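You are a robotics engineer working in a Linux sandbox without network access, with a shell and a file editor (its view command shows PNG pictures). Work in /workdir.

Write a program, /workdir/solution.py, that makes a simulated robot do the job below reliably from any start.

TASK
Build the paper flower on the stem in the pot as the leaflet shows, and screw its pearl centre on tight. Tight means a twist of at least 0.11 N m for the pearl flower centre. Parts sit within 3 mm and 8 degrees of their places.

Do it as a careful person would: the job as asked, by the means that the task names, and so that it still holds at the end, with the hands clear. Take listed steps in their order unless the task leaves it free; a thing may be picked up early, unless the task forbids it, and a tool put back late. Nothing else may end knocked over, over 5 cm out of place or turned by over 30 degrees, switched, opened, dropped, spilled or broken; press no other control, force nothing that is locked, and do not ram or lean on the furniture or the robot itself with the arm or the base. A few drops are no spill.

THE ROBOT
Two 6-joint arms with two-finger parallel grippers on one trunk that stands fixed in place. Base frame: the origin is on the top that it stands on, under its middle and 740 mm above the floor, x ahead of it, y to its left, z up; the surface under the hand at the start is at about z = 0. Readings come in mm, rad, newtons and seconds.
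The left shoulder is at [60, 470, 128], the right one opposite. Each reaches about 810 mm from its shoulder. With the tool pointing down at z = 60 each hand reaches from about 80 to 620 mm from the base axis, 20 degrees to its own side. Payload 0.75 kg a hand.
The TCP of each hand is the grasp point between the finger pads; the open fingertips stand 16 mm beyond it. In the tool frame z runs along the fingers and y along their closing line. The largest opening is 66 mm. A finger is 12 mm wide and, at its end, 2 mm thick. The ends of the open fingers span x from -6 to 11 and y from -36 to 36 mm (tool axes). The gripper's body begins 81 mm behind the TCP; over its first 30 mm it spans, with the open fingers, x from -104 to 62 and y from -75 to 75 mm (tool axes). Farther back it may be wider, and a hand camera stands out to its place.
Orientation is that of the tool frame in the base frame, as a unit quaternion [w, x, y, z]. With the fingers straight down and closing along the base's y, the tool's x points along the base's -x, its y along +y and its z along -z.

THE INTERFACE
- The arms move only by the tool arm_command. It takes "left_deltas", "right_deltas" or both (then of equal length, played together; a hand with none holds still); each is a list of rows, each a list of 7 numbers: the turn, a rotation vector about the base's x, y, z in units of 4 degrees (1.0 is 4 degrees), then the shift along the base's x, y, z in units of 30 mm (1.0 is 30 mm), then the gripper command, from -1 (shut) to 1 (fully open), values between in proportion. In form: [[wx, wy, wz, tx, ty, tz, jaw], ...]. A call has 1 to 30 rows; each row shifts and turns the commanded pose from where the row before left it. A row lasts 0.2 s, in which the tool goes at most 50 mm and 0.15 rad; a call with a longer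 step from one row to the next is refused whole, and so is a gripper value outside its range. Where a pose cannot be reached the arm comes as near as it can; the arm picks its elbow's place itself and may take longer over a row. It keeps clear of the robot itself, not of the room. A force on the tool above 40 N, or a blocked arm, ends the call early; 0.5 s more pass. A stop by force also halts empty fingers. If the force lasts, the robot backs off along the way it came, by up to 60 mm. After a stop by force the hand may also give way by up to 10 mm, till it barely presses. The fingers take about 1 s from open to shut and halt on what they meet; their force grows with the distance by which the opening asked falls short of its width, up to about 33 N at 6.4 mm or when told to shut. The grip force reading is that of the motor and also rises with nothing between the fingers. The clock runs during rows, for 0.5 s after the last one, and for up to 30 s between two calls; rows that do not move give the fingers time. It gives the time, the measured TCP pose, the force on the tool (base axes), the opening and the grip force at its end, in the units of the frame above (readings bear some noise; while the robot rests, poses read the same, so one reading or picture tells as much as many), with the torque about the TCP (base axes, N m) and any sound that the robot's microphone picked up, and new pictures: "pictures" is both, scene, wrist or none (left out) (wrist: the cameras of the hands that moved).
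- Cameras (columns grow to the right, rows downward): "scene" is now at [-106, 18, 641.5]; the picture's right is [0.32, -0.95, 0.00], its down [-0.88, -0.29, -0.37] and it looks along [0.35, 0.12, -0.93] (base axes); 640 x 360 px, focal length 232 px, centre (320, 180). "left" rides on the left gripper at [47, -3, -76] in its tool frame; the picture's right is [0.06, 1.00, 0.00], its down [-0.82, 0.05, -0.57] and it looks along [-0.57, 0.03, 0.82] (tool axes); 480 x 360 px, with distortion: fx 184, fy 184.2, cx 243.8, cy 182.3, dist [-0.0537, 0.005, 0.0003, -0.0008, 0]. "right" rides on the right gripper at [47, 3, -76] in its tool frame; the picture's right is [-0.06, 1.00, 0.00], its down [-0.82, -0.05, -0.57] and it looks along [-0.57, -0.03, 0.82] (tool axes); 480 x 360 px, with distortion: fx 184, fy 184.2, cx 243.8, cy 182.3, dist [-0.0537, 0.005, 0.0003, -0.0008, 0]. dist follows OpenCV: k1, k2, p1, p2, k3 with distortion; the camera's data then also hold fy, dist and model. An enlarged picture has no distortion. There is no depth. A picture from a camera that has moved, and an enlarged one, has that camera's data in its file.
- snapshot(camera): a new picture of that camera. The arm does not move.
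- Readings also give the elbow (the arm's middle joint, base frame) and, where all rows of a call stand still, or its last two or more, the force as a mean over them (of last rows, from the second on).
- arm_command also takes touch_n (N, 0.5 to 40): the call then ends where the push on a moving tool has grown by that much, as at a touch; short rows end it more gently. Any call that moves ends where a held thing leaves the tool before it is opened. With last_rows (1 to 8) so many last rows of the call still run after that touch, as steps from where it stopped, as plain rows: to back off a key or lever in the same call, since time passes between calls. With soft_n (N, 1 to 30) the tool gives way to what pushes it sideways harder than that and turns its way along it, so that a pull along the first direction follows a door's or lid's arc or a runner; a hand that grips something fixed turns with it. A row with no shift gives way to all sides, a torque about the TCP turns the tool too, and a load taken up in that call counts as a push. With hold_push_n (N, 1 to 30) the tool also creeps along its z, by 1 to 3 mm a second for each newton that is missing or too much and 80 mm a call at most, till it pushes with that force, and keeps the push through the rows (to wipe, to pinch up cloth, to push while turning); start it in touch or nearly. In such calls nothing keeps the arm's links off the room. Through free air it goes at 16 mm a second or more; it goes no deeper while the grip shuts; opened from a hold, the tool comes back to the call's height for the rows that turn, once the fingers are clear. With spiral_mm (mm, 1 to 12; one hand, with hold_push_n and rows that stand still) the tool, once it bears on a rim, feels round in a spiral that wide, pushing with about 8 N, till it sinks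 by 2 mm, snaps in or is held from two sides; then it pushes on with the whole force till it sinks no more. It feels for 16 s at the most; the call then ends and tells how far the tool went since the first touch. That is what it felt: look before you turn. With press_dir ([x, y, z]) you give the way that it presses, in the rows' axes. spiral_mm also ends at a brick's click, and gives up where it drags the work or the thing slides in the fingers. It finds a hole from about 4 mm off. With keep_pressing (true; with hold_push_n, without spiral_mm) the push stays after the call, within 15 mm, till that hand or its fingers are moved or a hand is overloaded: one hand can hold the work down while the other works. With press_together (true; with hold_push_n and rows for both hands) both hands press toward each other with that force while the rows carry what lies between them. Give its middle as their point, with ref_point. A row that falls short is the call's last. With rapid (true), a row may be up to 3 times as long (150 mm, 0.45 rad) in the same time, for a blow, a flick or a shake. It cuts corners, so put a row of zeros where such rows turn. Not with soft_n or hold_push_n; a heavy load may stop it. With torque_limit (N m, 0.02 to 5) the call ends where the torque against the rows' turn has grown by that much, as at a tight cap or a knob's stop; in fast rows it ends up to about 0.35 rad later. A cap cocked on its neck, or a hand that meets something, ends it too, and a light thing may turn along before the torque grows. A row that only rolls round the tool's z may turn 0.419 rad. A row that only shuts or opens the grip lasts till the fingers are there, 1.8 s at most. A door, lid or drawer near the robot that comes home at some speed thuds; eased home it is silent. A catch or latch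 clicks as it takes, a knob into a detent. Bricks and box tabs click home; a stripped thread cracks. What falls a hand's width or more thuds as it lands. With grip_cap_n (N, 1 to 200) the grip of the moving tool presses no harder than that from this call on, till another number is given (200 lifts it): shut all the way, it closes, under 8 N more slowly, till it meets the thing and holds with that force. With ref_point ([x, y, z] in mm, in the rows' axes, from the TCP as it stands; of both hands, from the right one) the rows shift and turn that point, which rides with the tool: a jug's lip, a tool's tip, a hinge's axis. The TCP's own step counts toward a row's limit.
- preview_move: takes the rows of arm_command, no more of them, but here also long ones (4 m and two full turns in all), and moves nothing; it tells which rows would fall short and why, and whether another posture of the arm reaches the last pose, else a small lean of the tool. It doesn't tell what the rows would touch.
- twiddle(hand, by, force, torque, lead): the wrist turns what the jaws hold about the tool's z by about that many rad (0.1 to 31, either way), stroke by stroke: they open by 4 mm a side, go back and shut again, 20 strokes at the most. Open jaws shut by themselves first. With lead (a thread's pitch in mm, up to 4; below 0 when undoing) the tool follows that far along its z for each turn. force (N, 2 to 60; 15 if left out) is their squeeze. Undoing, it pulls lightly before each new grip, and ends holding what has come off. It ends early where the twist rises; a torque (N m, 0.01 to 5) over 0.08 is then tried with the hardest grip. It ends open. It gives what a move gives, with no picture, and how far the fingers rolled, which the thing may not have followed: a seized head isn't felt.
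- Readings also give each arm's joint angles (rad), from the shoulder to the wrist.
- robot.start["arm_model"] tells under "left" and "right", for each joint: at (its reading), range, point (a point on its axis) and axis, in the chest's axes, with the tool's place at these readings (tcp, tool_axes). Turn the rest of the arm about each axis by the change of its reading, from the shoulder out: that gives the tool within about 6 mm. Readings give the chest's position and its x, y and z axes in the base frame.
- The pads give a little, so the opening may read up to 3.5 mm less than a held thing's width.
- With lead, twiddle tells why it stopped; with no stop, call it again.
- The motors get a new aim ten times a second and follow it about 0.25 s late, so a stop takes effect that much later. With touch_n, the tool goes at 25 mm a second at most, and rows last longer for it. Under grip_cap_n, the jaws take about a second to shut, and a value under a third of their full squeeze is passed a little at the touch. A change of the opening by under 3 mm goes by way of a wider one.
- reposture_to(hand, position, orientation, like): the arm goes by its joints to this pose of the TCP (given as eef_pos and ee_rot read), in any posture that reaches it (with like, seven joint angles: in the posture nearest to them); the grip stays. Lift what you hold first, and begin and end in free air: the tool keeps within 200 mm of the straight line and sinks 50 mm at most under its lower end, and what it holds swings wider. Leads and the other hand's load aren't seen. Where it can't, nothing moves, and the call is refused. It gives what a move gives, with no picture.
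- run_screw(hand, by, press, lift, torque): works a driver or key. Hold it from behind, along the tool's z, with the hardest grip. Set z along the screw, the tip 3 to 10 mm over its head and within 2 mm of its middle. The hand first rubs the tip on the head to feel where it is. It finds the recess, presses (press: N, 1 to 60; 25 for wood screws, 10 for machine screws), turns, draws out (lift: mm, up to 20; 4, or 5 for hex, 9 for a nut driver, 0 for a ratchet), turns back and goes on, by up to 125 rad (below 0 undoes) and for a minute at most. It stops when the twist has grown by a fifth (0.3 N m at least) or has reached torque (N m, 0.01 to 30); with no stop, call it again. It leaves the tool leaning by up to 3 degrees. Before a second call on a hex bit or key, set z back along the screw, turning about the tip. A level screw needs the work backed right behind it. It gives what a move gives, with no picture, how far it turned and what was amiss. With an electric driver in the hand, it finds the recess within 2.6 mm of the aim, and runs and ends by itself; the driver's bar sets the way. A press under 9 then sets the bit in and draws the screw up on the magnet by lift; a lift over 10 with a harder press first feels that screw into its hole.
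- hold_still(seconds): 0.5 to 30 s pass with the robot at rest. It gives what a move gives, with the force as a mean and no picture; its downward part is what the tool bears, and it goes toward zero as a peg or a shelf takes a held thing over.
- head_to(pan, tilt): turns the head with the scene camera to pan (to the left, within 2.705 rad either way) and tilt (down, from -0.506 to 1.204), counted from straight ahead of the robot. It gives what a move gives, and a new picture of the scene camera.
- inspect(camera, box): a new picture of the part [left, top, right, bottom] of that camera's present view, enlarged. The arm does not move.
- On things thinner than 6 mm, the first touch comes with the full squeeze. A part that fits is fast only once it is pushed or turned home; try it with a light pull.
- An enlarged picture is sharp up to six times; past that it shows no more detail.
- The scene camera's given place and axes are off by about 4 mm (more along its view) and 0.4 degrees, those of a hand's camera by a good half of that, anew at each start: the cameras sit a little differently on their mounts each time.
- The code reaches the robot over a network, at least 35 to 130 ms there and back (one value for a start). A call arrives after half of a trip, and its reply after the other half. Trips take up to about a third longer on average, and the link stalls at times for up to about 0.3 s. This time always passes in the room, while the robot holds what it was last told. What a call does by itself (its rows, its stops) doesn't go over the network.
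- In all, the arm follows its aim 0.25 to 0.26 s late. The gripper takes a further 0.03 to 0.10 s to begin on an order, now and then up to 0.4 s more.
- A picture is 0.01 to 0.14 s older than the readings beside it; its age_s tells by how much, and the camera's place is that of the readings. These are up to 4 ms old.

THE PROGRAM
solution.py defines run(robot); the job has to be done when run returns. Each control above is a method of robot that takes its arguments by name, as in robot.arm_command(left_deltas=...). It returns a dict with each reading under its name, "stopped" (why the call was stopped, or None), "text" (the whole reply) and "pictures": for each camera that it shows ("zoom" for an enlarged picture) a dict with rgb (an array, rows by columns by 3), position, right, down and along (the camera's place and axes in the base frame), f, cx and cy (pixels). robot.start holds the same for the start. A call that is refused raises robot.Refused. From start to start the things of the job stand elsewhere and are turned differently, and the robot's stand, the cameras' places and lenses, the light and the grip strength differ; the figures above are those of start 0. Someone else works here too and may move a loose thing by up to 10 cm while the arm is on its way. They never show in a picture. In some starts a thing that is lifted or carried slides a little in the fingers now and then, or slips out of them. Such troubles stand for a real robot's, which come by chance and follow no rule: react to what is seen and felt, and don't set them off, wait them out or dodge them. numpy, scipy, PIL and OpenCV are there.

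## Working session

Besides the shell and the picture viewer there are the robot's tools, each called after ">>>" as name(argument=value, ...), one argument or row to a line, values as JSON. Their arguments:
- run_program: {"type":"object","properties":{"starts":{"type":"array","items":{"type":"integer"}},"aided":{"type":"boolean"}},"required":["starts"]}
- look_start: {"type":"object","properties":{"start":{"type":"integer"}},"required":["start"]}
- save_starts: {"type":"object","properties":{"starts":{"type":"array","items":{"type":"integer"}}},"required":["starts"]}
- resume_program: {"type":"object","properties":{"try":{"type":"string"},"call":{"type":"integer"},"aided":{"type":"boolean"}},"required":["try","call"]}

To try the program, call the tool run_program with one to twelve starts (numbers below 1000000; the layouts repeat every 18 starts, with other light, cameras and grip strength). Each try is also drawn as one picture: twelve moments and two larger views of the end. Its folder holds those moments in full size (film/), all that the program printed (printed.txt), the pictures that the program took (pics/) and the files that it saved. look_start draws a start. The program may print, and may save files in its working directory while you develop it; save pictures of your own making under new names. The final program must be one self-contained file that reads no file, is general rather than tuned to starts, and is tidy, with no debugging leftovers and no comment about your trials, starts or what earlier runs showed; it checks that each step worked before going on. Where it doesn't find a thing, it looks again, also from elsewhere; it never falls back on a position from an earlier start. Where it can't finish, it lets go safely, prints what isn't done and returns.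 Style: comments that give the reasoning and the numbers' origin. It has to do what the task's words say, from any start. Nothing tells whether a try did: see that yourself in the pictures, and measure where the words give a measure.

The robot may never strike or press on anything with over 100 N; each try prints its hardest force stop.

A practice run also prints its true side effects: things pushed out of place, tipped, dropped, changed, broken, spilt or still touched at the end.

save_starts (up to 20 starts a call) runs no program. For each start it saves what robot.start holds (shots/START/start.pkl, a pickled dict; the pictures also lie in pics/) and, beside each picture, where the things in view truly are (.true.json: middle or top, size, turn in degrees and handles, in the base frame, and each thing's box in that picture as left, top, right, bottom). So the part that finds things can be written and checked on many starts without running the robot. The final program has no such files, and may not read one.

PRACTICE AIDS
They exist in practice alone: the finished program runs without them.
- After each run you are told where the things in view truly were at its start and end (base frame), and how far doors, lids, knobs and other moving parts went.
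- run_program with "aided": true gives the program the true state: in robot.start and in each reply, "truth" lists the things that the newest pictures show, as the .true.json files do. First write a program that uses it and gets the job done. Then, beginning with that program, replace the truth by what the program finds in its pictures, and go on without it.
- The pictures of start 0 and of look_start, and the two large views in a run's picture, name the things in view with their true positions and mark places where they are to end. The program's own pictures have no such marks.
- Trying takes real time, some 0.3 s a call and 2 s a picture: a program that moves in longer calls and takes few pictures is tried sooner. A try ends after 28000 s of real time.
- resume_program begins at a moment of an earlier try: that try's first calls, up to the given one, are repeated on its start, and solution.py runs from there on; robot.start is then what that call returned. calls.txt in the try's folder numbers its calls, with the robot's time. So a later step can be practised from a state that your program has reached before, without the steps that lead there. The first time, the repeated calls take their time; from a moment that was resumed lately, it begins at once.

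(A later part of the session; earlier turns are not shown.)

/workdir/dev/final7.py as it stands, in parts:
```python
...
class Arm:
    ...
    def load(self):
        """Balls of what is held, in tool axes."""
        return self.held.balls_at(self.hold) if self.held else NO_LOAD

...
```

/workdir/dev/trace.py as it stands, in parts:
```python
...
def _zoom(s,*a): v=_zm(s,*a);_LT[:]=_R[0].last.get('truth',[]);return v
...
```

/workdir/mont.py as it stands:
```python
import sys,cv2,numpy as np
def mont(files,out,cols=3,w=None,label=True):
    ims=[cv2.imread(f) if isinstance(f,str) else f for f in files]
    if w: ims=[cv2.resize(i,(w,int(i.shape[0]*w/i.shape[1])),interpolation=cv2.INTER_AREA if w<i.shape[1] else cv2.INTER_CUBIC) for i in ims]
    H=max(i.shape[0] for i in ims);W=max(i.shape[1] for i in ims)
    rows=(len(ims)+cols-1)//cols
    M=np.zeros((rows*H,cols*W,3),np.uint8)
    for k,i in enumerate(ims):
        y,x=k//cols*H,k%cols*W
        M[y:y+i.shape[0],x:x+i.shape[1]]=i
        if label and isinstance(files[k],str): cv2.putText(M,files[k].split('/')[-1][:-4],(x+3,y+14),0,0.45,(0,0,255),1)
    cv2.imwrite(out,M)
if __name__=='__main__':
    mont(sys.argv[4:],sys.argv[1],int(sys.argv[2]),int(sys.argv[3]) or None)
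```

>>> run_program(
  starts=[119,121,122,123,124,125,126,127,128,129,130],
  aided=false,
)

```text
start 119: the program ran to its end; ended at 976 s after 763 calls; force stops 0; side effects: none; picture: runs/088_start119/film.png
truly, at the start (base frame, mm): weighted flower pot middle [249.0, -2.0, 99.0], turned 177.0 degrees; green paper leaf pair middle [166.0, -134.0, 17.0], turned -17.0 degrees; green stem sleeve middle [334.0, 295.0, 29.0], turned -116.0 degrees; teal paper calyx middle [34.0, -316.0, 6.0], turned -76.0 degrees; large purple petal ring middle [456.0, 331.0, 21.0], turned 126.0 degrees; pink petal ring middle [195.0, 338.0, 18.0], turned -98.0 degrees; small white petal ring middle [432.0, -1.0, 7.0], turned -55.0 degrees; yellow stamen ring middle [308.0, 371.0, 12.0], turned -165.0 degrees; pearl flower centre middle [91.0, -4.0, 12.0], turned 126.0 degrees; blue t-shirt middle [467.0, 549.0, 34.0], its own corners (two of the hem, then the upper outer ends) [[514.0, 572.0, 6.0], [501.0, 512.0, 5.0], [480.0, 470.0, 5.0], [436.0, 579.0, 5.0]], the middle of its top edge [480.0, 493.0, 33.0], 19% lying open; petal board middle [314.0, 274.0, 3.0], turned -91.0 degrees; orange t-shirt middle [297.0, 537.0, 40.0], its own corners (two of the hem, then the upper outer ends) [[378.0, 556.0, 11.0], [298.0, 570.0, 6.0], [224.0, 604.0, 6.0], [329.0, 459.0, 11.0]], the middle of its top edge [217.0, 499.0, 16.0], 19% lying open; t-shirt tray middle [383.0, 543.0, 23.0], turned -90.0 degrees; flower leaflet middle [613.0, -18.0, 133.0], turned -90.0 degrees; leaf board middle [291.0, -271.0, 3.0], turned -104.0 degrees
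truly, at the end (base frame, mm): weighted flower pot middle [249.0, -2.0, 99.0], turned 176.0 degrees; green paper leaf pair middle [249.0, -2.0, 82.0], turned -50.0 degrees; large purple petal ring middle [249.0, -3.0, 154.0], turned 160.0 degrees; pink petal ring middle [249.0, -2.0, 162.0], turned 9.0 degrees; small white petal ring middle [247.0, -4.0, 170.0], turned -122.0 degrees; yellow stamen ring middle [249.0, -1.0, 181.0], turned 19.0 degrees; pearl flower centre middle [249.0, -2.0, 199.0], turned -147.0 degrees; orange t-shirt middle [297.0, 537.0, 40.0], its own corners (two of the hem, then the upper outer ends) [[378.0, 556.0, 11.0], [298.0, 570.0, 6.0], [224.0, 604.0, 6.0], [329.0, 459.0, 11.0]], the middle of its top edge [217.0, 499.0, 16.0], 19% lying open; t-shirt tray middle [383.0, 543.0, 23.0], turned -90.0 degrees; blue t-shirt middle [467.0, 549.0, 34.0], its own corners (two of the hem, then the upper outer ends) [[514.0, 572.0, 6.0], [501.0, 512.0, 5.0], [480.0, 470.0, 5.0], [436.0, 579.0, 5.0]], the middle of its top edge [480.0, 493.0, 33.0], 19% lying open; petal board middle [314.0, 274.0, 3.0], turned -91.0 degrees; leaf board middle [291.0, -271.0, 3.0], turned -104.0 degrees
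Setback: the pearl is not where it was.
The wrist felt a twist of at least 0.14 N m on the pearl, and the pot turned along by 0 degrees.
Done: all eight parts are on the stem, and the pearl is tight.

start 121: the program ran to its end; ended at 1040 s after 835 calls; force stops 0; side effects: none; picture: runs/088_start121/film.png
truly, at the start (base frame, mm): weighted flower pot middle [240.0, 1.0, 99.0], turned 150.0 degrees; green paper leaf pair middle [420.0, -270.0, 18.0], turned 81.0 degrees; green stem sleeve middle [163.0, 143.0, 10.0], turned -90.0 degrees; teal paper calyx middle [99.0, -205.0, 6.0], turned 174.0 degrees; large purple petal ring middle [367.0, 354.0, 21.0], turned -85.0 degrees; pink petal ring middle [208.0, 284.0, 18.0], turned -111.0 degrees; small white petal ring middle [315.0, -253.0, 13.0], turned -68.0 degrees; yellow stamen ring middle [407.0, 13.0, 6.0], turned 91.0 degrees; pearl flower centre middle [196.0, -366.0, 17.0], turned 93.0 degrees; leaf board middle [343.0, -235.0, 3.0], turned -90.0 degrees; petal board middle [343.0, 265.0, 3.0], turned -90.0 degrees; flower leaflet middle [621.0, 3.0, 133.0], turned -93.0 degrees
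truly, at the end (base frame, mm): weighted flower pot middle [240.0, 1.0, 99.0], turned 148.0 degrees; green paper leaf pair middle [240.0, 2.0, 82.0], turned -26.0 degrees; large purple petal ring middle [240.0, 1.0, 154.0], turned -175.0 degrees; pink petal ring middle [241.0, 2.0, 162.0], turned 31.0 degrees; small white petal ring middle [242.0, 0.0, 170.0], turned -26.0 degrees; yellow stamen ring middle [239.0, 1.0, 181.0], turned -161.0 degrees; pearl flower centre middle [240.0, 1.0, 199.0], turned -129.0 degrees; orange t-shirt middle [297.0, 537.0, 40.0], its own corners (two of the hem, then the upper outer ends) [[378.0, 556.0, 11.0], [298.0, 570.0, 6.0], [224.0, 604.0, 6.0], [329.0, 459.0, 11.0]], the middle of its top edge [217.0, 499.0, 16.0], 19% lying open; t-shirt tray middle [383.0, 543.0, 23.0], turned -90.0 degrees; blue t-shirt middle [467.0, 549.0, 34.0], its own corners (two of the hem, then the upper outer ends) [[514.0, 572.0, 6.0], [501.0, 512.0, 5.0], [480.0, 470.0, 5.0], [436.0, 579.0, 5.0]], the middle of its top edge [480.0, 493.0, 33.0], 19% lying open; petal board middle [343.0, 265.0, 3.0], turned -90.0 degrees; leaf board middle [343.0, -235.0, 3.0], turned -90.0 degrees
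Setback: the calyx is not where it was.
The wrist felt a twist of at least 0.18 N m on the pearl, and the pot turned along by 0 degrees.
Done: all eight parts are on the stem, and the pearl is tight.

start 122: the program ran to its end; ended at 926 s after 686 calls; force stops 0; side effects: none; picture: runs/088_start122/film.png
truly, at the start (base frame, mm): weighted flower pot middle [215.0, -81.0, 99.0], turned -76.0 degrees; green paper leaf pair middle [280.0, -347.0, 18.0], turned 80.0 degrees; green stem sleeve middle [275.0, 79.0, 29.0], turned -22.0 degrees; teal paper calyx middle [55.0, -236.0, 6.0], turned 78.0 degrees; large purple petal ring middle [442.0, 227.0, 21.0], turned 29.0 degrees; pink petal ring middle [199.0, 220.0, 17.0], turned -40.0 degrees; small white petal ring middle [436.0, -78.0, 7.0], turned 153.0 degrees; yellow stamen ring middle [437.0, 82.0, 12.0], turned 27.0 degrees; pearl flower centre middle [406.0, -225.0, 18.0], turned -63.0 degrees; petal board middle [343.0, 165.0, 3.0], turned -90.0 degrees; leaf board middle [346.0, -344.0, 3.0], turned -97.0 degrees; flower leaflet middle [621.0, -116.0, 133.0], turned -90.0 degrees; orange t-shirt middle [297.0, 437.0, 40.0], its own corners (two of the hem, then the upper outer ends) [[378.0, 457.0, 11.0], [298.0, 470.0, 6.0], [224.0, 504.0, 6.0], [329.0, 359.0, 11.0]], the middle of its top edge [217.0, 399.0, 16.0], 19% lying open; t-shirt tray middle [383.0, 443.0, 23.0], turned -90.0 degrees; blue t-shirt middle [467.0, 449.0, 34.0], its own corners (two of the hem, then the upper outer ends) [[514.0, 472.0, 6.0], [501.0, 412.0, 5.0], [479.0, 370.0, 5.0], [436.0, 479.0, 5.0]], the middle of its top edge [480.0, 393.0, 33.0], 19% lying open
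truly, at the end (base frame, mm): weighted flower pot middle [216.0, -79.0, 99.0], turned -78.0 degrees; green paper leaf pair middle [215.0, -80.0, 82.0], turned -124.0 degrees; green stem sleeve middle [216.0, -80.0, 104.0], turned 67.0 degrees; teal paper calyx middle [215.0, -75.0, 133.0], turned 116.0 degrees; large purple petal ring middle [215.0, -80.0, 154.0], turned 86.0 degrees; pink petal ring middle [215.0, -78.0, 162.0], turned 116.0 degrees; small white petal ring middle [218.0, -79.0, 170.0], turned -17.0 degrees; yellow stamen ring middle [216.0, -79.0, 181.0], turned -39.0 degrees; pearl flower centre middle [216.0, -79.0, 199.0], turned -137.0 degrees; orange t-shirt middle [297.0, 437.0, 40.0], its own corners (two of the hem, then the upper outer ends) [[378.0, 457.0, 11.0], [298.0, 470.0, 6.0], [224.0, 504.0, 6.0], [329.0, 359.0, 11.0]], the middle of its top edge [217.0, 399.0, 16.0], 19% lying open; t-shirt tray middle [383.0, 443.0, 23.0], turned -90.0 degrees; leaf board middle [346.0, -344.0, 3.0], turned -97.0 degrees; blue t-shirt middle [467.0, 449.0, 34.0], its own corners (two of the hem, then the upper outer ends) [[514.0, 472.0, 6.0], [501.0, 412.0, 5.0], [479.0, 370.0, 5.0], [436.0, 479.0, 5.0]], the middle of its top edge [480.0, 393.0, 33.0], 19% lying open; petal board middle [343.0, 165.0, 3.0], turned -90.0 degrees
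The wrist felt a twist of at least 0.16 N m on the pearl, and the pot turned along by 0 degrees.
Done: all eight parts are on the stem, and the pearl is tight.

start 123: the program ran to its end; ended at 1051 s after 861 calls; force stops 0; side effects: none; picture: runs/088_start123/film.png
truly, at the start (base frame, mm): weighted flower pot middle [372.0, -96.0, 99.0], turned 143.0 degrees; green paper leaf pair middle [440.0, -377.0, 18.0], turned -91.0 degrees; green stem sleeve middle [492.0, -34.0, 23.0], turned -134.0 degrees; teal paper calyx middle [237.0, -422.0, 12.0], turned -144.0 degrees; large purple petal ring middle [447.0, 206.0, 21.0], turned 28.0 degrees; pink petal ring middle [200.0, 84.0, 18.0], turned -117.0 degrees; small white petal ring middle [193.0, -260.0, 12.0], turned -112.0 degrees; yellow stamen ring middle [203.0, 209.0, 12.0], turned -70.0 degrees; pearl flower centre middle [131.0, -63.0, 12.0], turned -42.0 degrees; petal board middle [335.0, 161.0, 3.0], turned -93.0 degrees; leaf board middle [343.0, -335.0, 3.0], turned -90.0 degrees; flower leaflet middle [625.0, -178.0, 133.0], turned -88.0 degrees; orange t-shirt middle [297.0, 437.0, 40.0], its own corners (two of the hem, then the upper outer ends) [[378.0, 457.0, 11.0], [298.0, 470.0, 6.0], [224.0, 504.0, 6.0], [329.0, 359.0, 11.0]], the middle of its top edge [217.0, 399.0, 16.0], 19% lying open; t-shirt tray middle [383.0, 443.0, 23.0], turned -90.0 degrees; blue t-shirt middle [467.0, 449.0, 34.0], its own corners (two of the hem, then the upper outer ends) [[514.0, 472.0, 6.0], [501.0, 412.0, 5.0], [479.0, 370.0, 5.0], [436.0, 479.0, 5.0]], the middle of its top edge [480.0, 393.0, 33.0], 19% lying open
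truly, at the end (base frame, mm): weighted flower pot middle [373.0, -96.0, 99.0], turned 142.0 degrees; green paper leaf pair middle [372.0, -96.0, 82.0], turned 83.0 degrees; green stem sleeve middle [373.0, -95.0, 104.0], turned -107.0 degrees; teal paper calyx middle [377.0, -96.0, 133.0], turned -2.0 degrees; large purple petal ring middle [373.0, -96.0, 154.0], turned 112.0 degrees; pink petal ring middle [372.0, -96.0, 162.0], turned -98.0 degrees; small white petal ring middle [373.0, -93.0, 170.0], turned 84.0 degrees; yellow stamen ring middle [372.0, -95.0, 181.0], turned -153.0 degrees; pearl flower centre middle [373.0, -96.0, 199.0], turned 29.0 degrees; orange t-shirt middle [297.0, 437.0, 40.0], its own corners (two of the hem, then the upper outer ends) [[378.0, 457.0, 11.0], [298.0, 470.0, 6.0], [224.0, 504.0, 6.0], [329.0, 359.0, 11.0]], the middle of its top edge [217.0, 399.0, 16.0], 19% lying open; t-shirt tray middle [383.0, 443.0, 23.0], turned -90.0 degrees; leaf board middle [343.0, -335.0, 3.0], turned -90.0 degrees; blue t-shirt middle [467.0, 449.0, 34.0], its own corners (two of the hem, then the upper outer ends) [[514.0, 472.0, 6.0], [501.0, 412.0, 5.0], [479.0, 370.0, 5.0], [436.0, 479.0, 5.0]], the middle of its top edge [480.0, 393.0, 33.0], 19% lying open; petal board middle [335.0, 161.0, 3.0], turned -93.0 degrees
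Setback: the calyx is not where it was.
Setback: the left arm cannot reach that far.
The wrist felt a twist of at least 0.14 N m on the pearl, and the pot turned along by 0 degrees.
Done: all eight parts are on the stem, and the pearl is tight.

start 124: the program ran to its end; ended at 1038 s after 841 calls; force stops 0; side effects: none; picture: runs/088_start124/film.png
truly, at the start (base frame, mm): weighted flower pot middle [288.0, 5.0, 99.0], turned -90.0 degrees; green paper leaf pair middle [430.0, -79.0, 12.0], turned -127.0 degrees; green stem sleeve middle [265.0, 102.0, 23.0], turned -156.0 degrees; teal paper calyx middle [324.0, -263.0, 12.0], turned 86.0 degrees; large purple petal ring middle [410.0, 345.0, 21.0], turned 90.0 degrees; pink petal ring middle [126.0, 166.0, 12.0], turned 6.0 degrees; small white petal ring middle [135.0, 8.0, 7.0], turned -55.0 degrees; yellow stamen ring middle [406.0, 58.0, 6.0], turned -132.0 degrees; pearl flower centre middle [247.0, -193.0, 18.0], turned 114.0 degrees; petal board middle [350.0, 280.0, 3.0], turned -90.0 degrees; leaf board middle [341.0, -243.0, 3.0], turned -100.0 degrees; flower leaflet middle [633.0, -32.0, 133.0], turned -89.0 degrees; orange t-shirt middle [297.0, 537.0, 40.0], its own corners (two of the hem, then the upper outer ends) [[378.0, 556.0, 11.0], [298.0, 570.0, 6.0], [224.0, 604.0, 6.0], [329.0, 459.0, 11.0]], the middle of its top edge [217.0, 499.0, 16.0], 19% lying open; t-shirt tray middle [383.0, 543.0, 23.0], turned -90.0 degrees; blue t-shirt middle [467.0, 549.0, 34.0], its own corners (two of the hem, then the upper outer ends) [[514.0, 572.0, 6.0], [501.0, 512.0, 5.0], [480.0, 470.0, 5.0], [436.0, 579.0, 5.0]], the middle of its top edge [480.0, 493.0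, 33.0], 19% lying open
truly, at the end (base frame, mm): weighted flower pot middle [287.0, 6.0, 99.0], turned -91.0 degrees; green paper leaf pair middle [287.0, 5.0, 82.0], turned -132.0 degrees; large purple petal ring middle [287.0, 6.0, 154.0], turned -103.0 degrees; pink petal ring middle [287.0, 6.0, 162.0], turned 167.0 degrees; small white petal ring middle [286.0, 8.0, 170.0], turned 119.0 degrees; yellow stamen ring middle [287.0, 6.0, 181.0], turned -4.0 degrees; pearl flower centre middle [287.0, 6.0, 199.0], turned 42.0 degrees; orange t-shirt middle [297.0, 537.0, 40.0], its own corners (two of the hem, then the upper outer ends) [[378.0, 556.0, 11.0], [298.0, 570.0, 6.0], [224.0, 604.0, 6.0], [329.0, 459.0, 11.0]], the middle of its top edge [217.0, 499.0, 16.0], 19% lying open; t-shirt tray middle [383.0, 543.0, 23.0], turned -90.0 degrees; blue t-shirt middle [467.0, 549.0, 34.0], its own corners (two of the hem, then the upper outer ends) [[514.0, 572.0, 6.0], [501.0, 512.0, 5.0], [480.0, 470.0, 5.0], [436.0, 579.0, 5.0]], the middle of its top edge [480.0, 493.0, 33.0], 19% lying open; petal board middle [350.0, 280.0, 3.0], turned -90.0 degrees; leaf board middle [341.0, -243.0, 3.0], turned -100.0 degrees
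Setback: the calyx is not where it was.
The wrist felt a twist of at least 0.14 N m on the pearl, and the pot turned along by 0 degrees.
Done: all eight parts are on the stem, and the pearl is tight.

start 125: the program ran to its end; ended at 1121 s after 871 calls; force stops 0; side effects: none; picture: runs/088_start125/film.png
truly, at the start (base frame, mm): weighted flower pot middle [201.0, -75.0, 99.0], turned -177.0 degrees; green paper leaf pair middle [439.0, -121.0, 14.0], turned 124.0 degrees; green stem sleeve middle [222.0, 53.0, 10.0], turned 176.0 degrees; teal paper calyx middle [267.0, -425.0, 10.0], turned -167.0 degrees; large purple petal ring middle [406.0, 283.0, 21.0], turned 87.0 degrees; pink petal ring middle [202.0, 269.0, 18.0], turned 145.0 degrees; small white petal ring middle [413.0, -352.0, 13.0], turned -150.0 degrees; yellow stamen ring middle [479.0, 14.0, 6.0], turned -106.0 degrees; pearl flower centre middle [52.0, -279.0, 12.0], turned -32.0 degrees; leaf board middle [343.0, -285.0, 3.0], turned -90.0 degrees; petal board middle [343.0, 222.0, 3.0], turned -93.0 degrees; flower leaflet middle [633.0, -52.0, 133.0], turned -89.0 degrees
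truly, at the end (base frame, mm): weighted flower pot middle [201.0, -77.0, 99.0], turned -179.0 degrees; green paper leaf pair middle [202.0, -77.0, 82.0], turned -4.0 degrees; large purple petal ring middle [202.0, -77.0, 154.0], turned -94.0 degrees; pink petal ring middle [201.0, -78.0, 162.0], turned -126.0 degrees; small white petal ring middle [204.0, -78.0, 170.0], turned -6.0 degrees; yellow stamen ring middle [202.0, -78.0, 181.0], turned -144.0 degrees; pearl flower centre middle [201.0, -77.0, 199.0], turned 160.0 degrees; orange t-shirt middle [297.0, 487.0, 40.0], its own corners (two of the hem, then the upper outer ends) [[378.0, 507.0, 11.0], [298.0, 520.0, 6.0], [224.0, 554.0, 6.0], [329.0, 409.0, 11.0]], the middle of its top edge [217.0, 449.0, 16.0], 19% lying open; t-shirt tray middle [383.0, 493.0, 23.0], turned -90.0 degrees; blue t-shirt middle [467.0, 499.0, 34.0], its own corners (two of the hem, then the upper outer ends) [[514.0, 522.0, 6.0], [501.0, 462.0, 5.0], [479.0, 420.0, 5.0], [436.0, 529.0, 5.0]], the middle of its top edge [480.0, 443.0, 33.0], 19% lying open; leaf board middle [343.0, -285.0, 3.0], turned -90.0 degrees; petal board middle [343.0, 222.0, 3.0], turned -93.0 degrees
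Setback: the left arm was stopped: stopped in row 18 (left hand): the held thing left the tool; the commanded pose is now the measured one.
The wrist felt a twist of at least 0.15 N m on the pearl, and the pot turned along by 0 degrees.
Done: all eight parts are on the stem, and the pearl is tight.

start 126: the program ran to its end; ended at 1026 s after 766 calls; force stops 0; side effects: none; picture: runs/088_start126/film.png
truly, at the start (base frame, mm): weighted flower pot middle [301.0, 4.0, 99.0], turned -91.0 degrees; green paper leaf pair middle [423.0, -37.0, 12.0], turned -96.0 degrees; green stem sleeve middle [347.0, -91.0, 23.0], turned -67.0 degrees; teal paper calyx middle [107.0, -113.0, 6.0], turned -108.0 degrees; large purple petal ring middle [385.0, 299.0, 21.0], turned 179.0 degrees; pink petal ring middle [196.0, 159.0, 16.0], turned 52.0 degrees; small white petal ring middle [336.0, -306.0, 13.0], turned 100.0 degrees; yellow stamen ring middle [210.0, 320.0, 12.0], turned 143.0 degrees; pearl flower centre middle [115.0, -244.0, 12.0], turned 176.0 degrees; leaf board middle [352.0, -262.0, 3.0], turned -89.0 degrees; petal board middle [346.0, 263.0, 3.0], turned -88.0 degrees; flower leaflet middle [617.0, -6.0, 133.0], turned -91.0 degrees
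truly, at the end (base frame, mm): weighted flower pot middle [297.0, 4.0, 99.0], turned -97.0 degrees; green paper leaf pair middle [298.0, 4.0, 82.0], turned -101.0 degrees; green stem sleeve middle [297.0, 4.0, 104.0], turned 147.0 degrees; teal paper calyx middle [302.0, 4.0, 133.0], turned -5.0 degrees; large purple petal ring middle [298.0, 4.0, 154.0], turned -11.0 degrees; pink petal ring middle [297.0, 4.0, 162.0], turned -162.0 degrees; small white petal ring middle [298.0, 2.0, 170.0], turned -68.0 degrees; yellow stamen ring middle [298.0, 4.0, 181.0], turned 82.0 degrees; pearl flower centre middle [297.0, 4.0, 199.0], turned 83.0 degrees; orange t-shirt middle [297.0, 537.0, 40.0], its own corners (two of the hem, then the upper outer ends) [[378.0, 556.0, 11.0], [298.0, 570.0, 6.0], [224.0, 604.0, 6.0], [329.0, 459.0, 11.0]], the middle of its top edge [217.0, 499.0, 16.0], 19% lying open; t-shirt tray middle [383.0, 543.0, 23.0], turned -90.0 degrees; blue t-shirt middle [467.0, 549.0, 34.0], its own corners (two of the hem, then the upper outer ends) [[514.0, 572.0, 6.0], [501.0, 512.0, 5.0], [480.0, 470.0, 5.0], [436.0, 579.0, 5.0]], the middle of its top edge [480.0, 493.0, 33.0], 19% lying open; petal board middle [347.0, 263.0, 3.0], turned -88.0 degrees; leaf board middle [352.0, -262.0, 3.0], turned -89.0 degrees
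The wrist felt a twist of at least 0.17 N m on the pearl, and the pot turned along by 3 degrees.
Done: all eight parts are on the stem, and the pearl is tight.

start 127: the program ran to its end; ended at 1223 s after 1048 calls; force stops 0; side effects: none; picture: runs/088_start127/film.png
truly, at the start (base frame, mm): weighted flower pot middle [238.0, -17.0, 99.0], turned -1.0 degrees; green paper leaf pair middle [452.0, -240.0, 18.0], turned -68.0 degrees; green stem sleeve middle [473.0, 9.0, 23.0], turned 54.0 degrees; teal paper calyx middle [300.0, -328.0, 12.0], turned 83.0 degrees; large purple petal ring middle [490.0, 313.0, 21.0], turned 32.0 degrees; pink petal ring middle [263.0, 135.0, 18.0], turned -114.0 degrees; small white petal ring middle [141.0, -229.0, 7.0], turned 82.0 degrees; yellow stamen ring middle [416.0, -50.0, 6.0], turned -86.0 degrees; pearl flower centre middle [107.0, -97.0, 12.0], turned 26.0 degrees; leaf board middle [343.0, -235.0, 3.0], turned -90.0 degrees; petal board middle [346.0, 256.0, 3.0], turned -93.0 degrees; flower leaflet middle [624.0, -20.0, 133.0], turned -91.0 degrees
truly, at the end (base frame, mm): weighted flower pot middle [238.0, -16.0, 99.0], turned -5.0 degrees; green paper leaf pair middle [238.0, -15.0, 82.0], turned 31.0 degrees; large purple petal ring middle [237.0, -17.0, 154.0], turned 60.0 degrees; pink petal ring middle [238.0, -17.0, 162.0], turned -31.0 degrees; small white petal ring middle [237.0, -14.0, 170.0], turned 102.0 degrees; yellow stamen ring middle [237.0, -16.0, 181.0], turned 174.0 degrees; pearl flower centre middle [238.0, -16.0, 199.0], turned -144.0 degrees; orange t-shirt middle [297.0, 537.0, 40.0], its own corners (two of the hem, then the upper outer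 ends) [[378.0, 557.0, 11.0], [298.0, 570.0, 6.0], [224.0, 604.0, 6.0], [329.0, 459.0, 11.0]], the middle of its top edge [217.0, 499.0, 16.0], 19% lying open; t-shirt tray middle [383.0, 543.0, 23.0], turned -90.0 degrees; blue t-shirt middle [467.0, 549.0, 34.0], its own corners (two of the hem, then the upper outer ends) [[514.0, 572.0, 6.0], [501.0, 512.0, 5.0], [479.0, 470.0, 5.0], [436.0, 579.0, 5.0]], the middle of its top edge [480.0, 493.0, 33.0], 19% lying open; petal board middle [346.0, 257.0, 3.0], turned -93.0 degrees; leaf board middle [343.0, -235.0, 3.0], turned -90.0 degrees
Setback: the calyx is not where it was.
Setback: the stem's end is not where it was.
Setback: the stem's end is not where it was.
Setback: the stem's end is not where it was.
Setback: the stem's end is not where it was.
The wrist felt a twist of at least 0.15 N m on the pearl, and the pot turned along by 0 degrees.
Done: all eight parts are on the stem, and the pearl is tight.

start 128: the program ran to its end; ended at 1138 s after 862 calls; force stops 0; side effects: none; picture: runs/088_start128/film.png
truly, at the start (base frame, mm): weighted flower pot middle [399.0, 8.0, 99.0], turned 118.0 degrees; green paper leaf pair middle [454.0, -236.0, 18.0], turned 77.0 degrees; green stem sleeve middle [227.0, 21.0, 23.0], turned -33.0 degrees; teal paper calyx middle [105.0, -141.0, 6.0], turned 180.0 degrees; large purple petal ring middle [471.0, 305.0, 21.0], turned -97.0 degrees; pink petal ring middle [271.0, 341.0, 18.0], turned -93.0 degrees; small white petal ring middle [280.0, -340.0, 13.0], turned -137.0 degrees; yellow stamen ring middle [347.0, 208.0, 12.0], turned -1.0 degrees; pearl flower centre middle [169.0, 5.0, 12.0], turned -75.0 degrees; petal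 board middle [348.0, 264.0, 3.0], turned -89.0 degrees; leaf board middle [343.0, -235.0, 3.0], turned -90.0 degrees; flower leaflet middle [623.0, -73.0, 133.0], turned -92.0 degrees
truly, at the end (base frame, mm): weighted flower pot middle [398.0, 9.0, 99.0], turned 118.0 degrees; green paper leaf pair middle [398.0, 9.0, 82.0], turned -131.0 degrees; green stem sleeve middle [398.0, 10.0, 104.0], turned -81.0 degrees; teal paper calyx middle [402.0, 11.0, 133.0], turned 35.0 degrees; large purple petal ring middle [398.0, 9.0, 154.0], turned 18.0 degrees; pink petal ring middle [399.0, 10.0, 162.0], turned 108.0 degrees; small white petal ring middle [397.0, 11.0, 170.0], turned 120.0 degrees; yellow stamen ring middle [399.0, 10.0, 181.0], turned -41.0 degrees; pearl flower centre middle [398.0, 9.0, 199.0], turned 51.0 degrees; orange t-shirt middle [297.0, 537.0, 40.0], its own corners (two of the hem, then the upper outer ends) [[378.0, 557.0, 11.0], [298.0, 570.0, 6.0], [224.0, 604.0, 6.0], [329.0, 459.0, 11.0]], the middle of its top edge [217.0, 499.0, 16.0], 19% lying open; t-shirt tray middle [383.0, 543.0, 23.0], turned -90.0 degrees; blue t-shirt middle [467.0, 549.0, 34.0], its own corners (two of the hem, then the upper outer ends) [[514.0, 572.0, 6.0], [501.0, 512.0, 5.0], [479.0, 470.0, 5.0], [436.0, 579.0, 5.0]], the middle of its top edge [480.0, 493.0, 33.0], 19% lying open; petal board middle [348.0, 263.0, 3.0], turned -89.0 degrees; leaf board middle [343.0, -235.0, 3.0], turned -90.0 degrees
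The wrist felt a twist of at least 0.17 N m on the pearl, and the pot turned along by 0 degrees.
Done: all eight parts are on the stem, and the pearl is tight.

start 129: the program ran to its end; ended at 997 s after 725 calls; force stops 0; side effects: none; picture: runs/088_start129/film.png
truly, at the start (base frame, mm): weighted flower pot middle [187.0, 22.0, 99.0], turned 15.0 degrees; green paper leaf pair middle [478.0, -307.0, 18.0], turned 160.0 degrees; green stem sleeve middle [543.0, 306.0, 23.0], turned 176.0 degrees; teal paper calyx middle [439.0, -180.0, 12.0], turned -93.0 degrees; large purple petal ring middle [204.0, 231.0, 21.0], turned 144.0 degrees; pink petal ring middle [412.0, 149.0, 18.0], turned -79.0 degrees; small white petal ring middle [222.0, -261.0, 13.0], turned 105.0 degrees; yellow stamen ring middle [314.0, 7.0, 6.0], turned 135.0 degrees; pearl flower centre middle [135.0, -146.0, 12.0], turned 5.0 degrees; leaf board middle [344.0, -226.0, 3.0], turned -90.0 degrees; petal board middle [343.0, 265.0, 3.0], turned -90.0 degrees; flower leaflet middle [625.0, -32.0, 133.0], turned -90.0 degrees; orange t-shirt middle [297.0, 537.0, 40.0], its own corners (two of the hem, then the upper outer ends) [[378.0, 556.0, 11.0], [298.0, 570.0, 6.0], [224.0, 604.0, 6.0], [329.0, 459.0, 11.0]], the middle of its top edge [217.0, 499.0, 16.0], 19% lying open
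truly, at the end (base frame, mm): weighted flower pot middle [187.0, 21.0, 99.0], turned 14.0 degrees; green paper leaf pair middle [186.0, 21.0, 82.0], turned 165.0 degrees; large purple petal ring middle [188.0, 22.0, 154.0], turned -166.0 degrees; pink petal ring middle [187.0, 22.0, 162.0], turned -136.0 degrees; small white petal ring middle [189.0, 23.0, 170.0], turned 55.0 degrees; yellow stamen ring middle [187.0, 21.0, 181.0], turned -79.0 degrees; pearl flower centre middle [187.0, 21.0, 199.0], turned 33.0 degrees; orange t-shirt middle [297.0, 537.0, 40.0], its own corners (two of the hem, then the upper outer ends) [[378.0, 556.0, 11.0], [298.0, 570.0, 6.0], [224.0, 604.0, 6.0], [329.0, 459.0, 11.0]], the middle of its top edge [217.0, 499.0, 16.0], 19% lying open; t-shirt tray middle [383.0, 543.0, 23.0], turned -90.0 degrees; blue t-shirt middle [467.0, 549.0, 34.0], its own corners (two of the hem, then the upper outer ends) [[514.0, 572.0, 6.0], [501.0, 512.0, 5.0], [480.0, 470.0, 5.0], [436.0, 579.0, 5.0]], the middle of its top edge [480.0, 493.0, 33.0], 19% lying open; petal board middle [343.0, 265.0, 3.0], turned -90.0 degrees; leaf board middle [343.0, -227.0, 3.0], turned -90.0 degrees
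Setback: the pearl is not where it was.
The wrist felt a twist of at least 0.16 N m on the pearl, and the pot turned along by 0 degrees.
Done: all eight parts are on the stem, and the pearl is tight.

start 130: the program ran to its end; ended at 1045 s after 839 calls; force stops 0; side effects: none; picture: runs/088_start130/film.png
truly, at the start (base frame, mm): weighted flower pot middle [266.0, -14.0, 99.0], turned -176.0 degrees; green paper leaf pair middle [427.0, -214.0, 18.0], turned 65.0 degrees; green stem sleeve middle [398.0, -23.0, 23.0], turned -47.0 degrees; teal paper calyx middle [151.0, -312.0, 8.0], turned 91.0 degrees; large purple petal ring middle [406.0, 331.0, 21.0], turned 92.0 degrees; pink petal ring middle [245.0, 330.0, 18.0], turned -88.0 degrees; small white petal ring middle [304.0, -293.0, 13.0], turned 156.0 degrees; yellow stamen ring middle [203.0, 215.0, 11.0], turned -26.0 degrees; pearl flower centre middle [137.0, -19.0, 12.0], turned 3.0 degrees; petal board middle [349.0, 264.0, 3.0], turned -88.0 degrees; leaf board middle [324.0, -263.0, 3.0], turned -89.0 degrees; flower leaflet middle [623.0, -27.0, 133.0], turned -93.0 degrees
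truly, at the end (base frame, mm): weighted flower pot middle [266.0, -14.0, 99.0], turned -176.0 degrees; green paper leaf pair middle [266.0, -14.0, 82.0], turned 178.0 degrees; large purple petal ring middle [266.0, -15.0, 154.0], turned -152.0 degrees; pink petal ring middle [266.0, -15.0, 162.0], turned -63.0 degrees; small white petal ring middle [266.0, -17.0, 170.0], turned -77.0 degrees; yellow stamen ring middle [266.0, -15.0, 181.0], turned -100.0 degrees; pearl flower centre middle [266.0, -14.0, 199.0], turned 89.0 degrees; orange t-shirt middle [297.0, 537.0, 40.0], its own corners (two of the hem, then the upper outer ends) [[378.0, 556.0, 11.0], [298.0, 570.0, 6.0], [224.0, 604.0, 6.0], [329.0, 459.0, 11.0]], the middle of its top edge [217.0, 499.0, 16.0], 19% lying open; t-shirt tray middle [383.0, 543.0, 23.0], turned -90.0 degrees; blue t-shirt middle [467.0, 549.0, 34.0], its own corners (two of the hem, then the upper outer ends) [[514.0, 572.0, 6.0], [501.0, 512.0, 5.0], [480.0, 470.0, 5.0], [436.0, 579.0, 5.0]], the middle of its top edge [480.0, 493.0, 33.0], 19% lying open; leaf board middle [325.0, -263.0, 3.0], turned -89.0 degrees; petal board middle [350.0, 263.0, 3.0], turned -88.0 degrees
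Setback: the stamen ring has shifted in the fingers.
The wrist felt a twist of at least 0.15 N m on the pearl, and the pot turned along by 0 degrees.
Done: all eight parts are on the stem, and the pearl is tight.
```

```bash
cd /workdir && md5sum solution.py dev/final7.py runs/088_start130/solution.py && cat > chk.py <<'E'
D={119:(-50,None,160,9,-122),121:(-26,None,-175,31,-26),122:(-124,116,86,116,-17),123:(83,-2,112,-98,84),124:(-132,None,-103,167,119),125:(-4,None,-94,-126,-6),126:(-101,-5,-11,-162,-68),127:(31,None,60,-31,102),128:(-131,35,18,108,120),129:(165,None,-166,-136,55),130:(178,None,-152,-63,-77)}
w=lambda a,m:(a+m/2)%m-m/2
for s,(l,c,p,k,h) in D.items(): print(s,None if c is None else w(c-l-23,36),w(p-l-30,60),w(k-l,60),w(h-l,36))
E
./py chk.py; ./py mont.py m_end.png 4 400 $(for d in runs/088_start*; do ls $d/film/11_*; done); grep -n -i "left the\|stopped" runs/088_start125/calls.txt | head -3 | cut -c1-160
cat > pick_.py <<'E'
import glob,json,os,sys
def hand(d):
    fs=sorted(glob.glob(d+'/pics/*_zoom.json'),key=lambda x:int(os.path.basename(x).split('_')[0]))
    return [(f[:-5]+'.png',json.load(open(f))['position'][2]<600) for f in fs]
# the hand's last picture before each long series of head pictures (a new stock-taking)
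for s in sys.argv[1:]:
    H=hand(f'runs/088_start{s}')
    n=[i for i in range(4,len(H)-6) if H[i][1] and not H[i+1][1] and json.load(open(H[i+1][0][:-4]+'.json'))['cy']>330 and json.load(open(H[i+1][0][:-4]+'.json'))['f']<800]
    for i in n: print(H[i][0])
E
./py pick_.py 121 123 124 125 127 129 130 | tee l_.txt | tr '\n' ' '; ./py mont.py m_set.png 5 300 $(head -15 l_.txt)
```

```text
c71411392fb15b636fbf7297933f97f1  solution.py
c71411392fb15b636fbf7297933f97f1  dev/final7.py
c71411392fb15b636fbf7297933f97f1  runs/088_start130/solution.py
119 None 0.0 -1.0 0.0
121 None 1.0 -3.0 0.0
122 1.0 0.0 0.0 -1.0
123 0.0 -1.0 -1.0 1.0
124 None -1.0 -1.0 -1.0
125 None 0.0 -2.0 -2.0
126 1.0 0.0 -1.0 -3.0
127 None -1.0 -2.0 -1.0
128 -1.0 -1.0 -1.0 -1.0
129 None -1.0 -1.0 -2.0
130 None 0.0 -1.0 -3.0
runs/088_start121/pics/215_zoom.png runs/088_start123/pics/182_zoom.png runs/088_start123/pics/480_zoom.png runs/088_start124/pics/208_zoom.png runs/088_start125/pics/263_zoom.png runs/088_start127/pics/202_zoom.png runs/088_start127/pics/526_zoom.png runs/088_start127/pics/572_zoom.png runs/088_start127/pics/622_zoom.png runs/088_start127/pics/640_zoom.png runs/088_start129/pics/473_zoom.png runs/088_start130/pics/438_zoom.png 
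```

View /workdir/m_end.png

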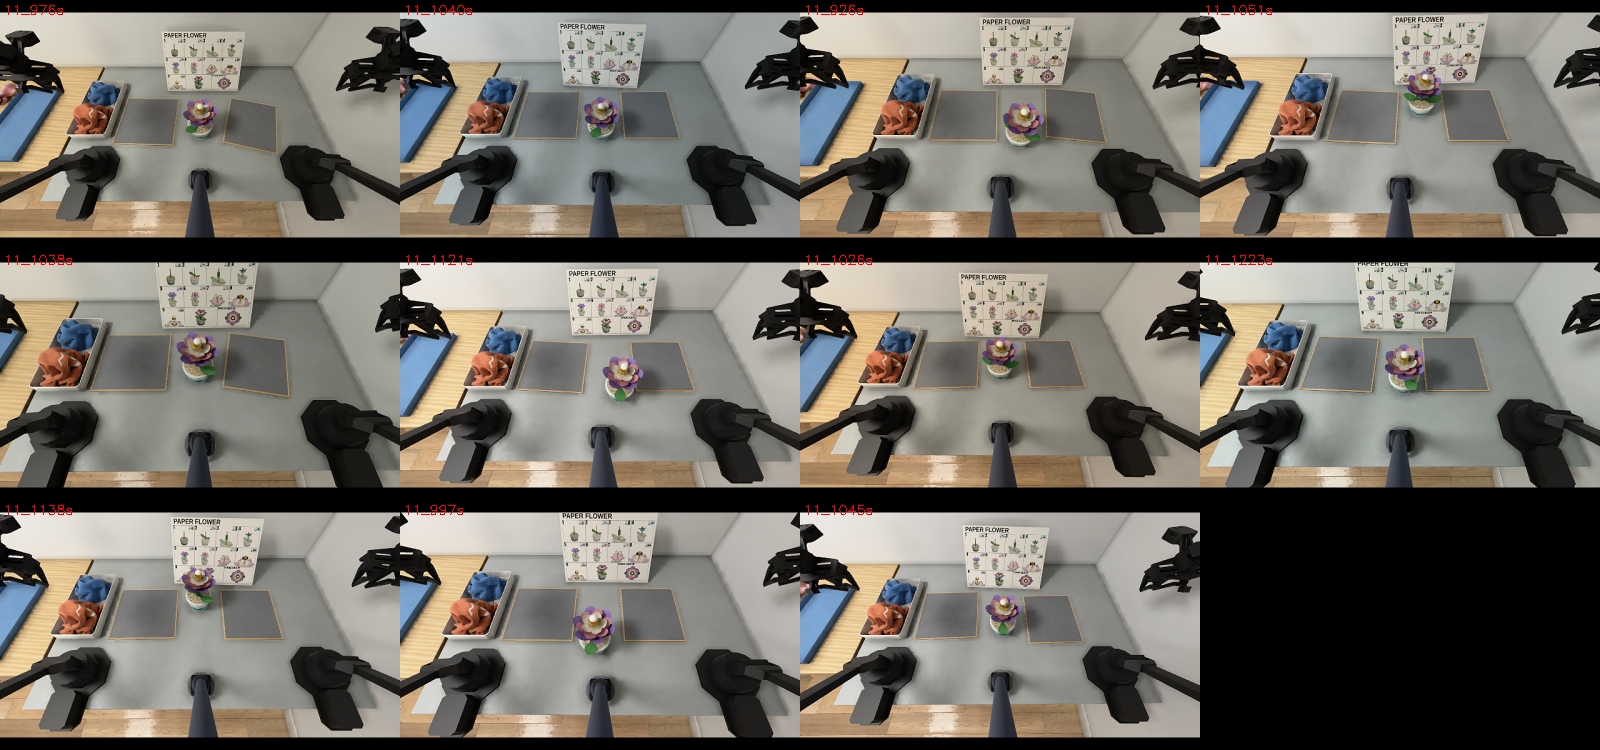

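View /workdir/m_set.png

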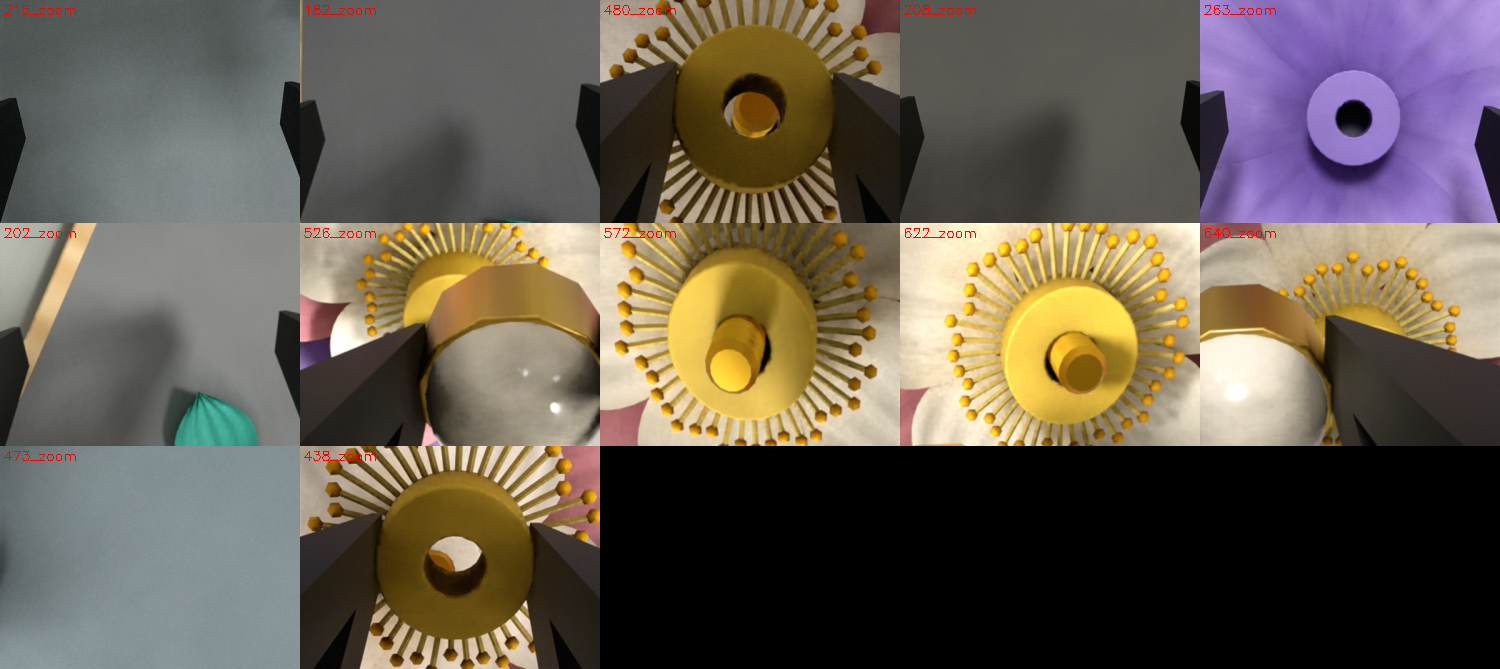

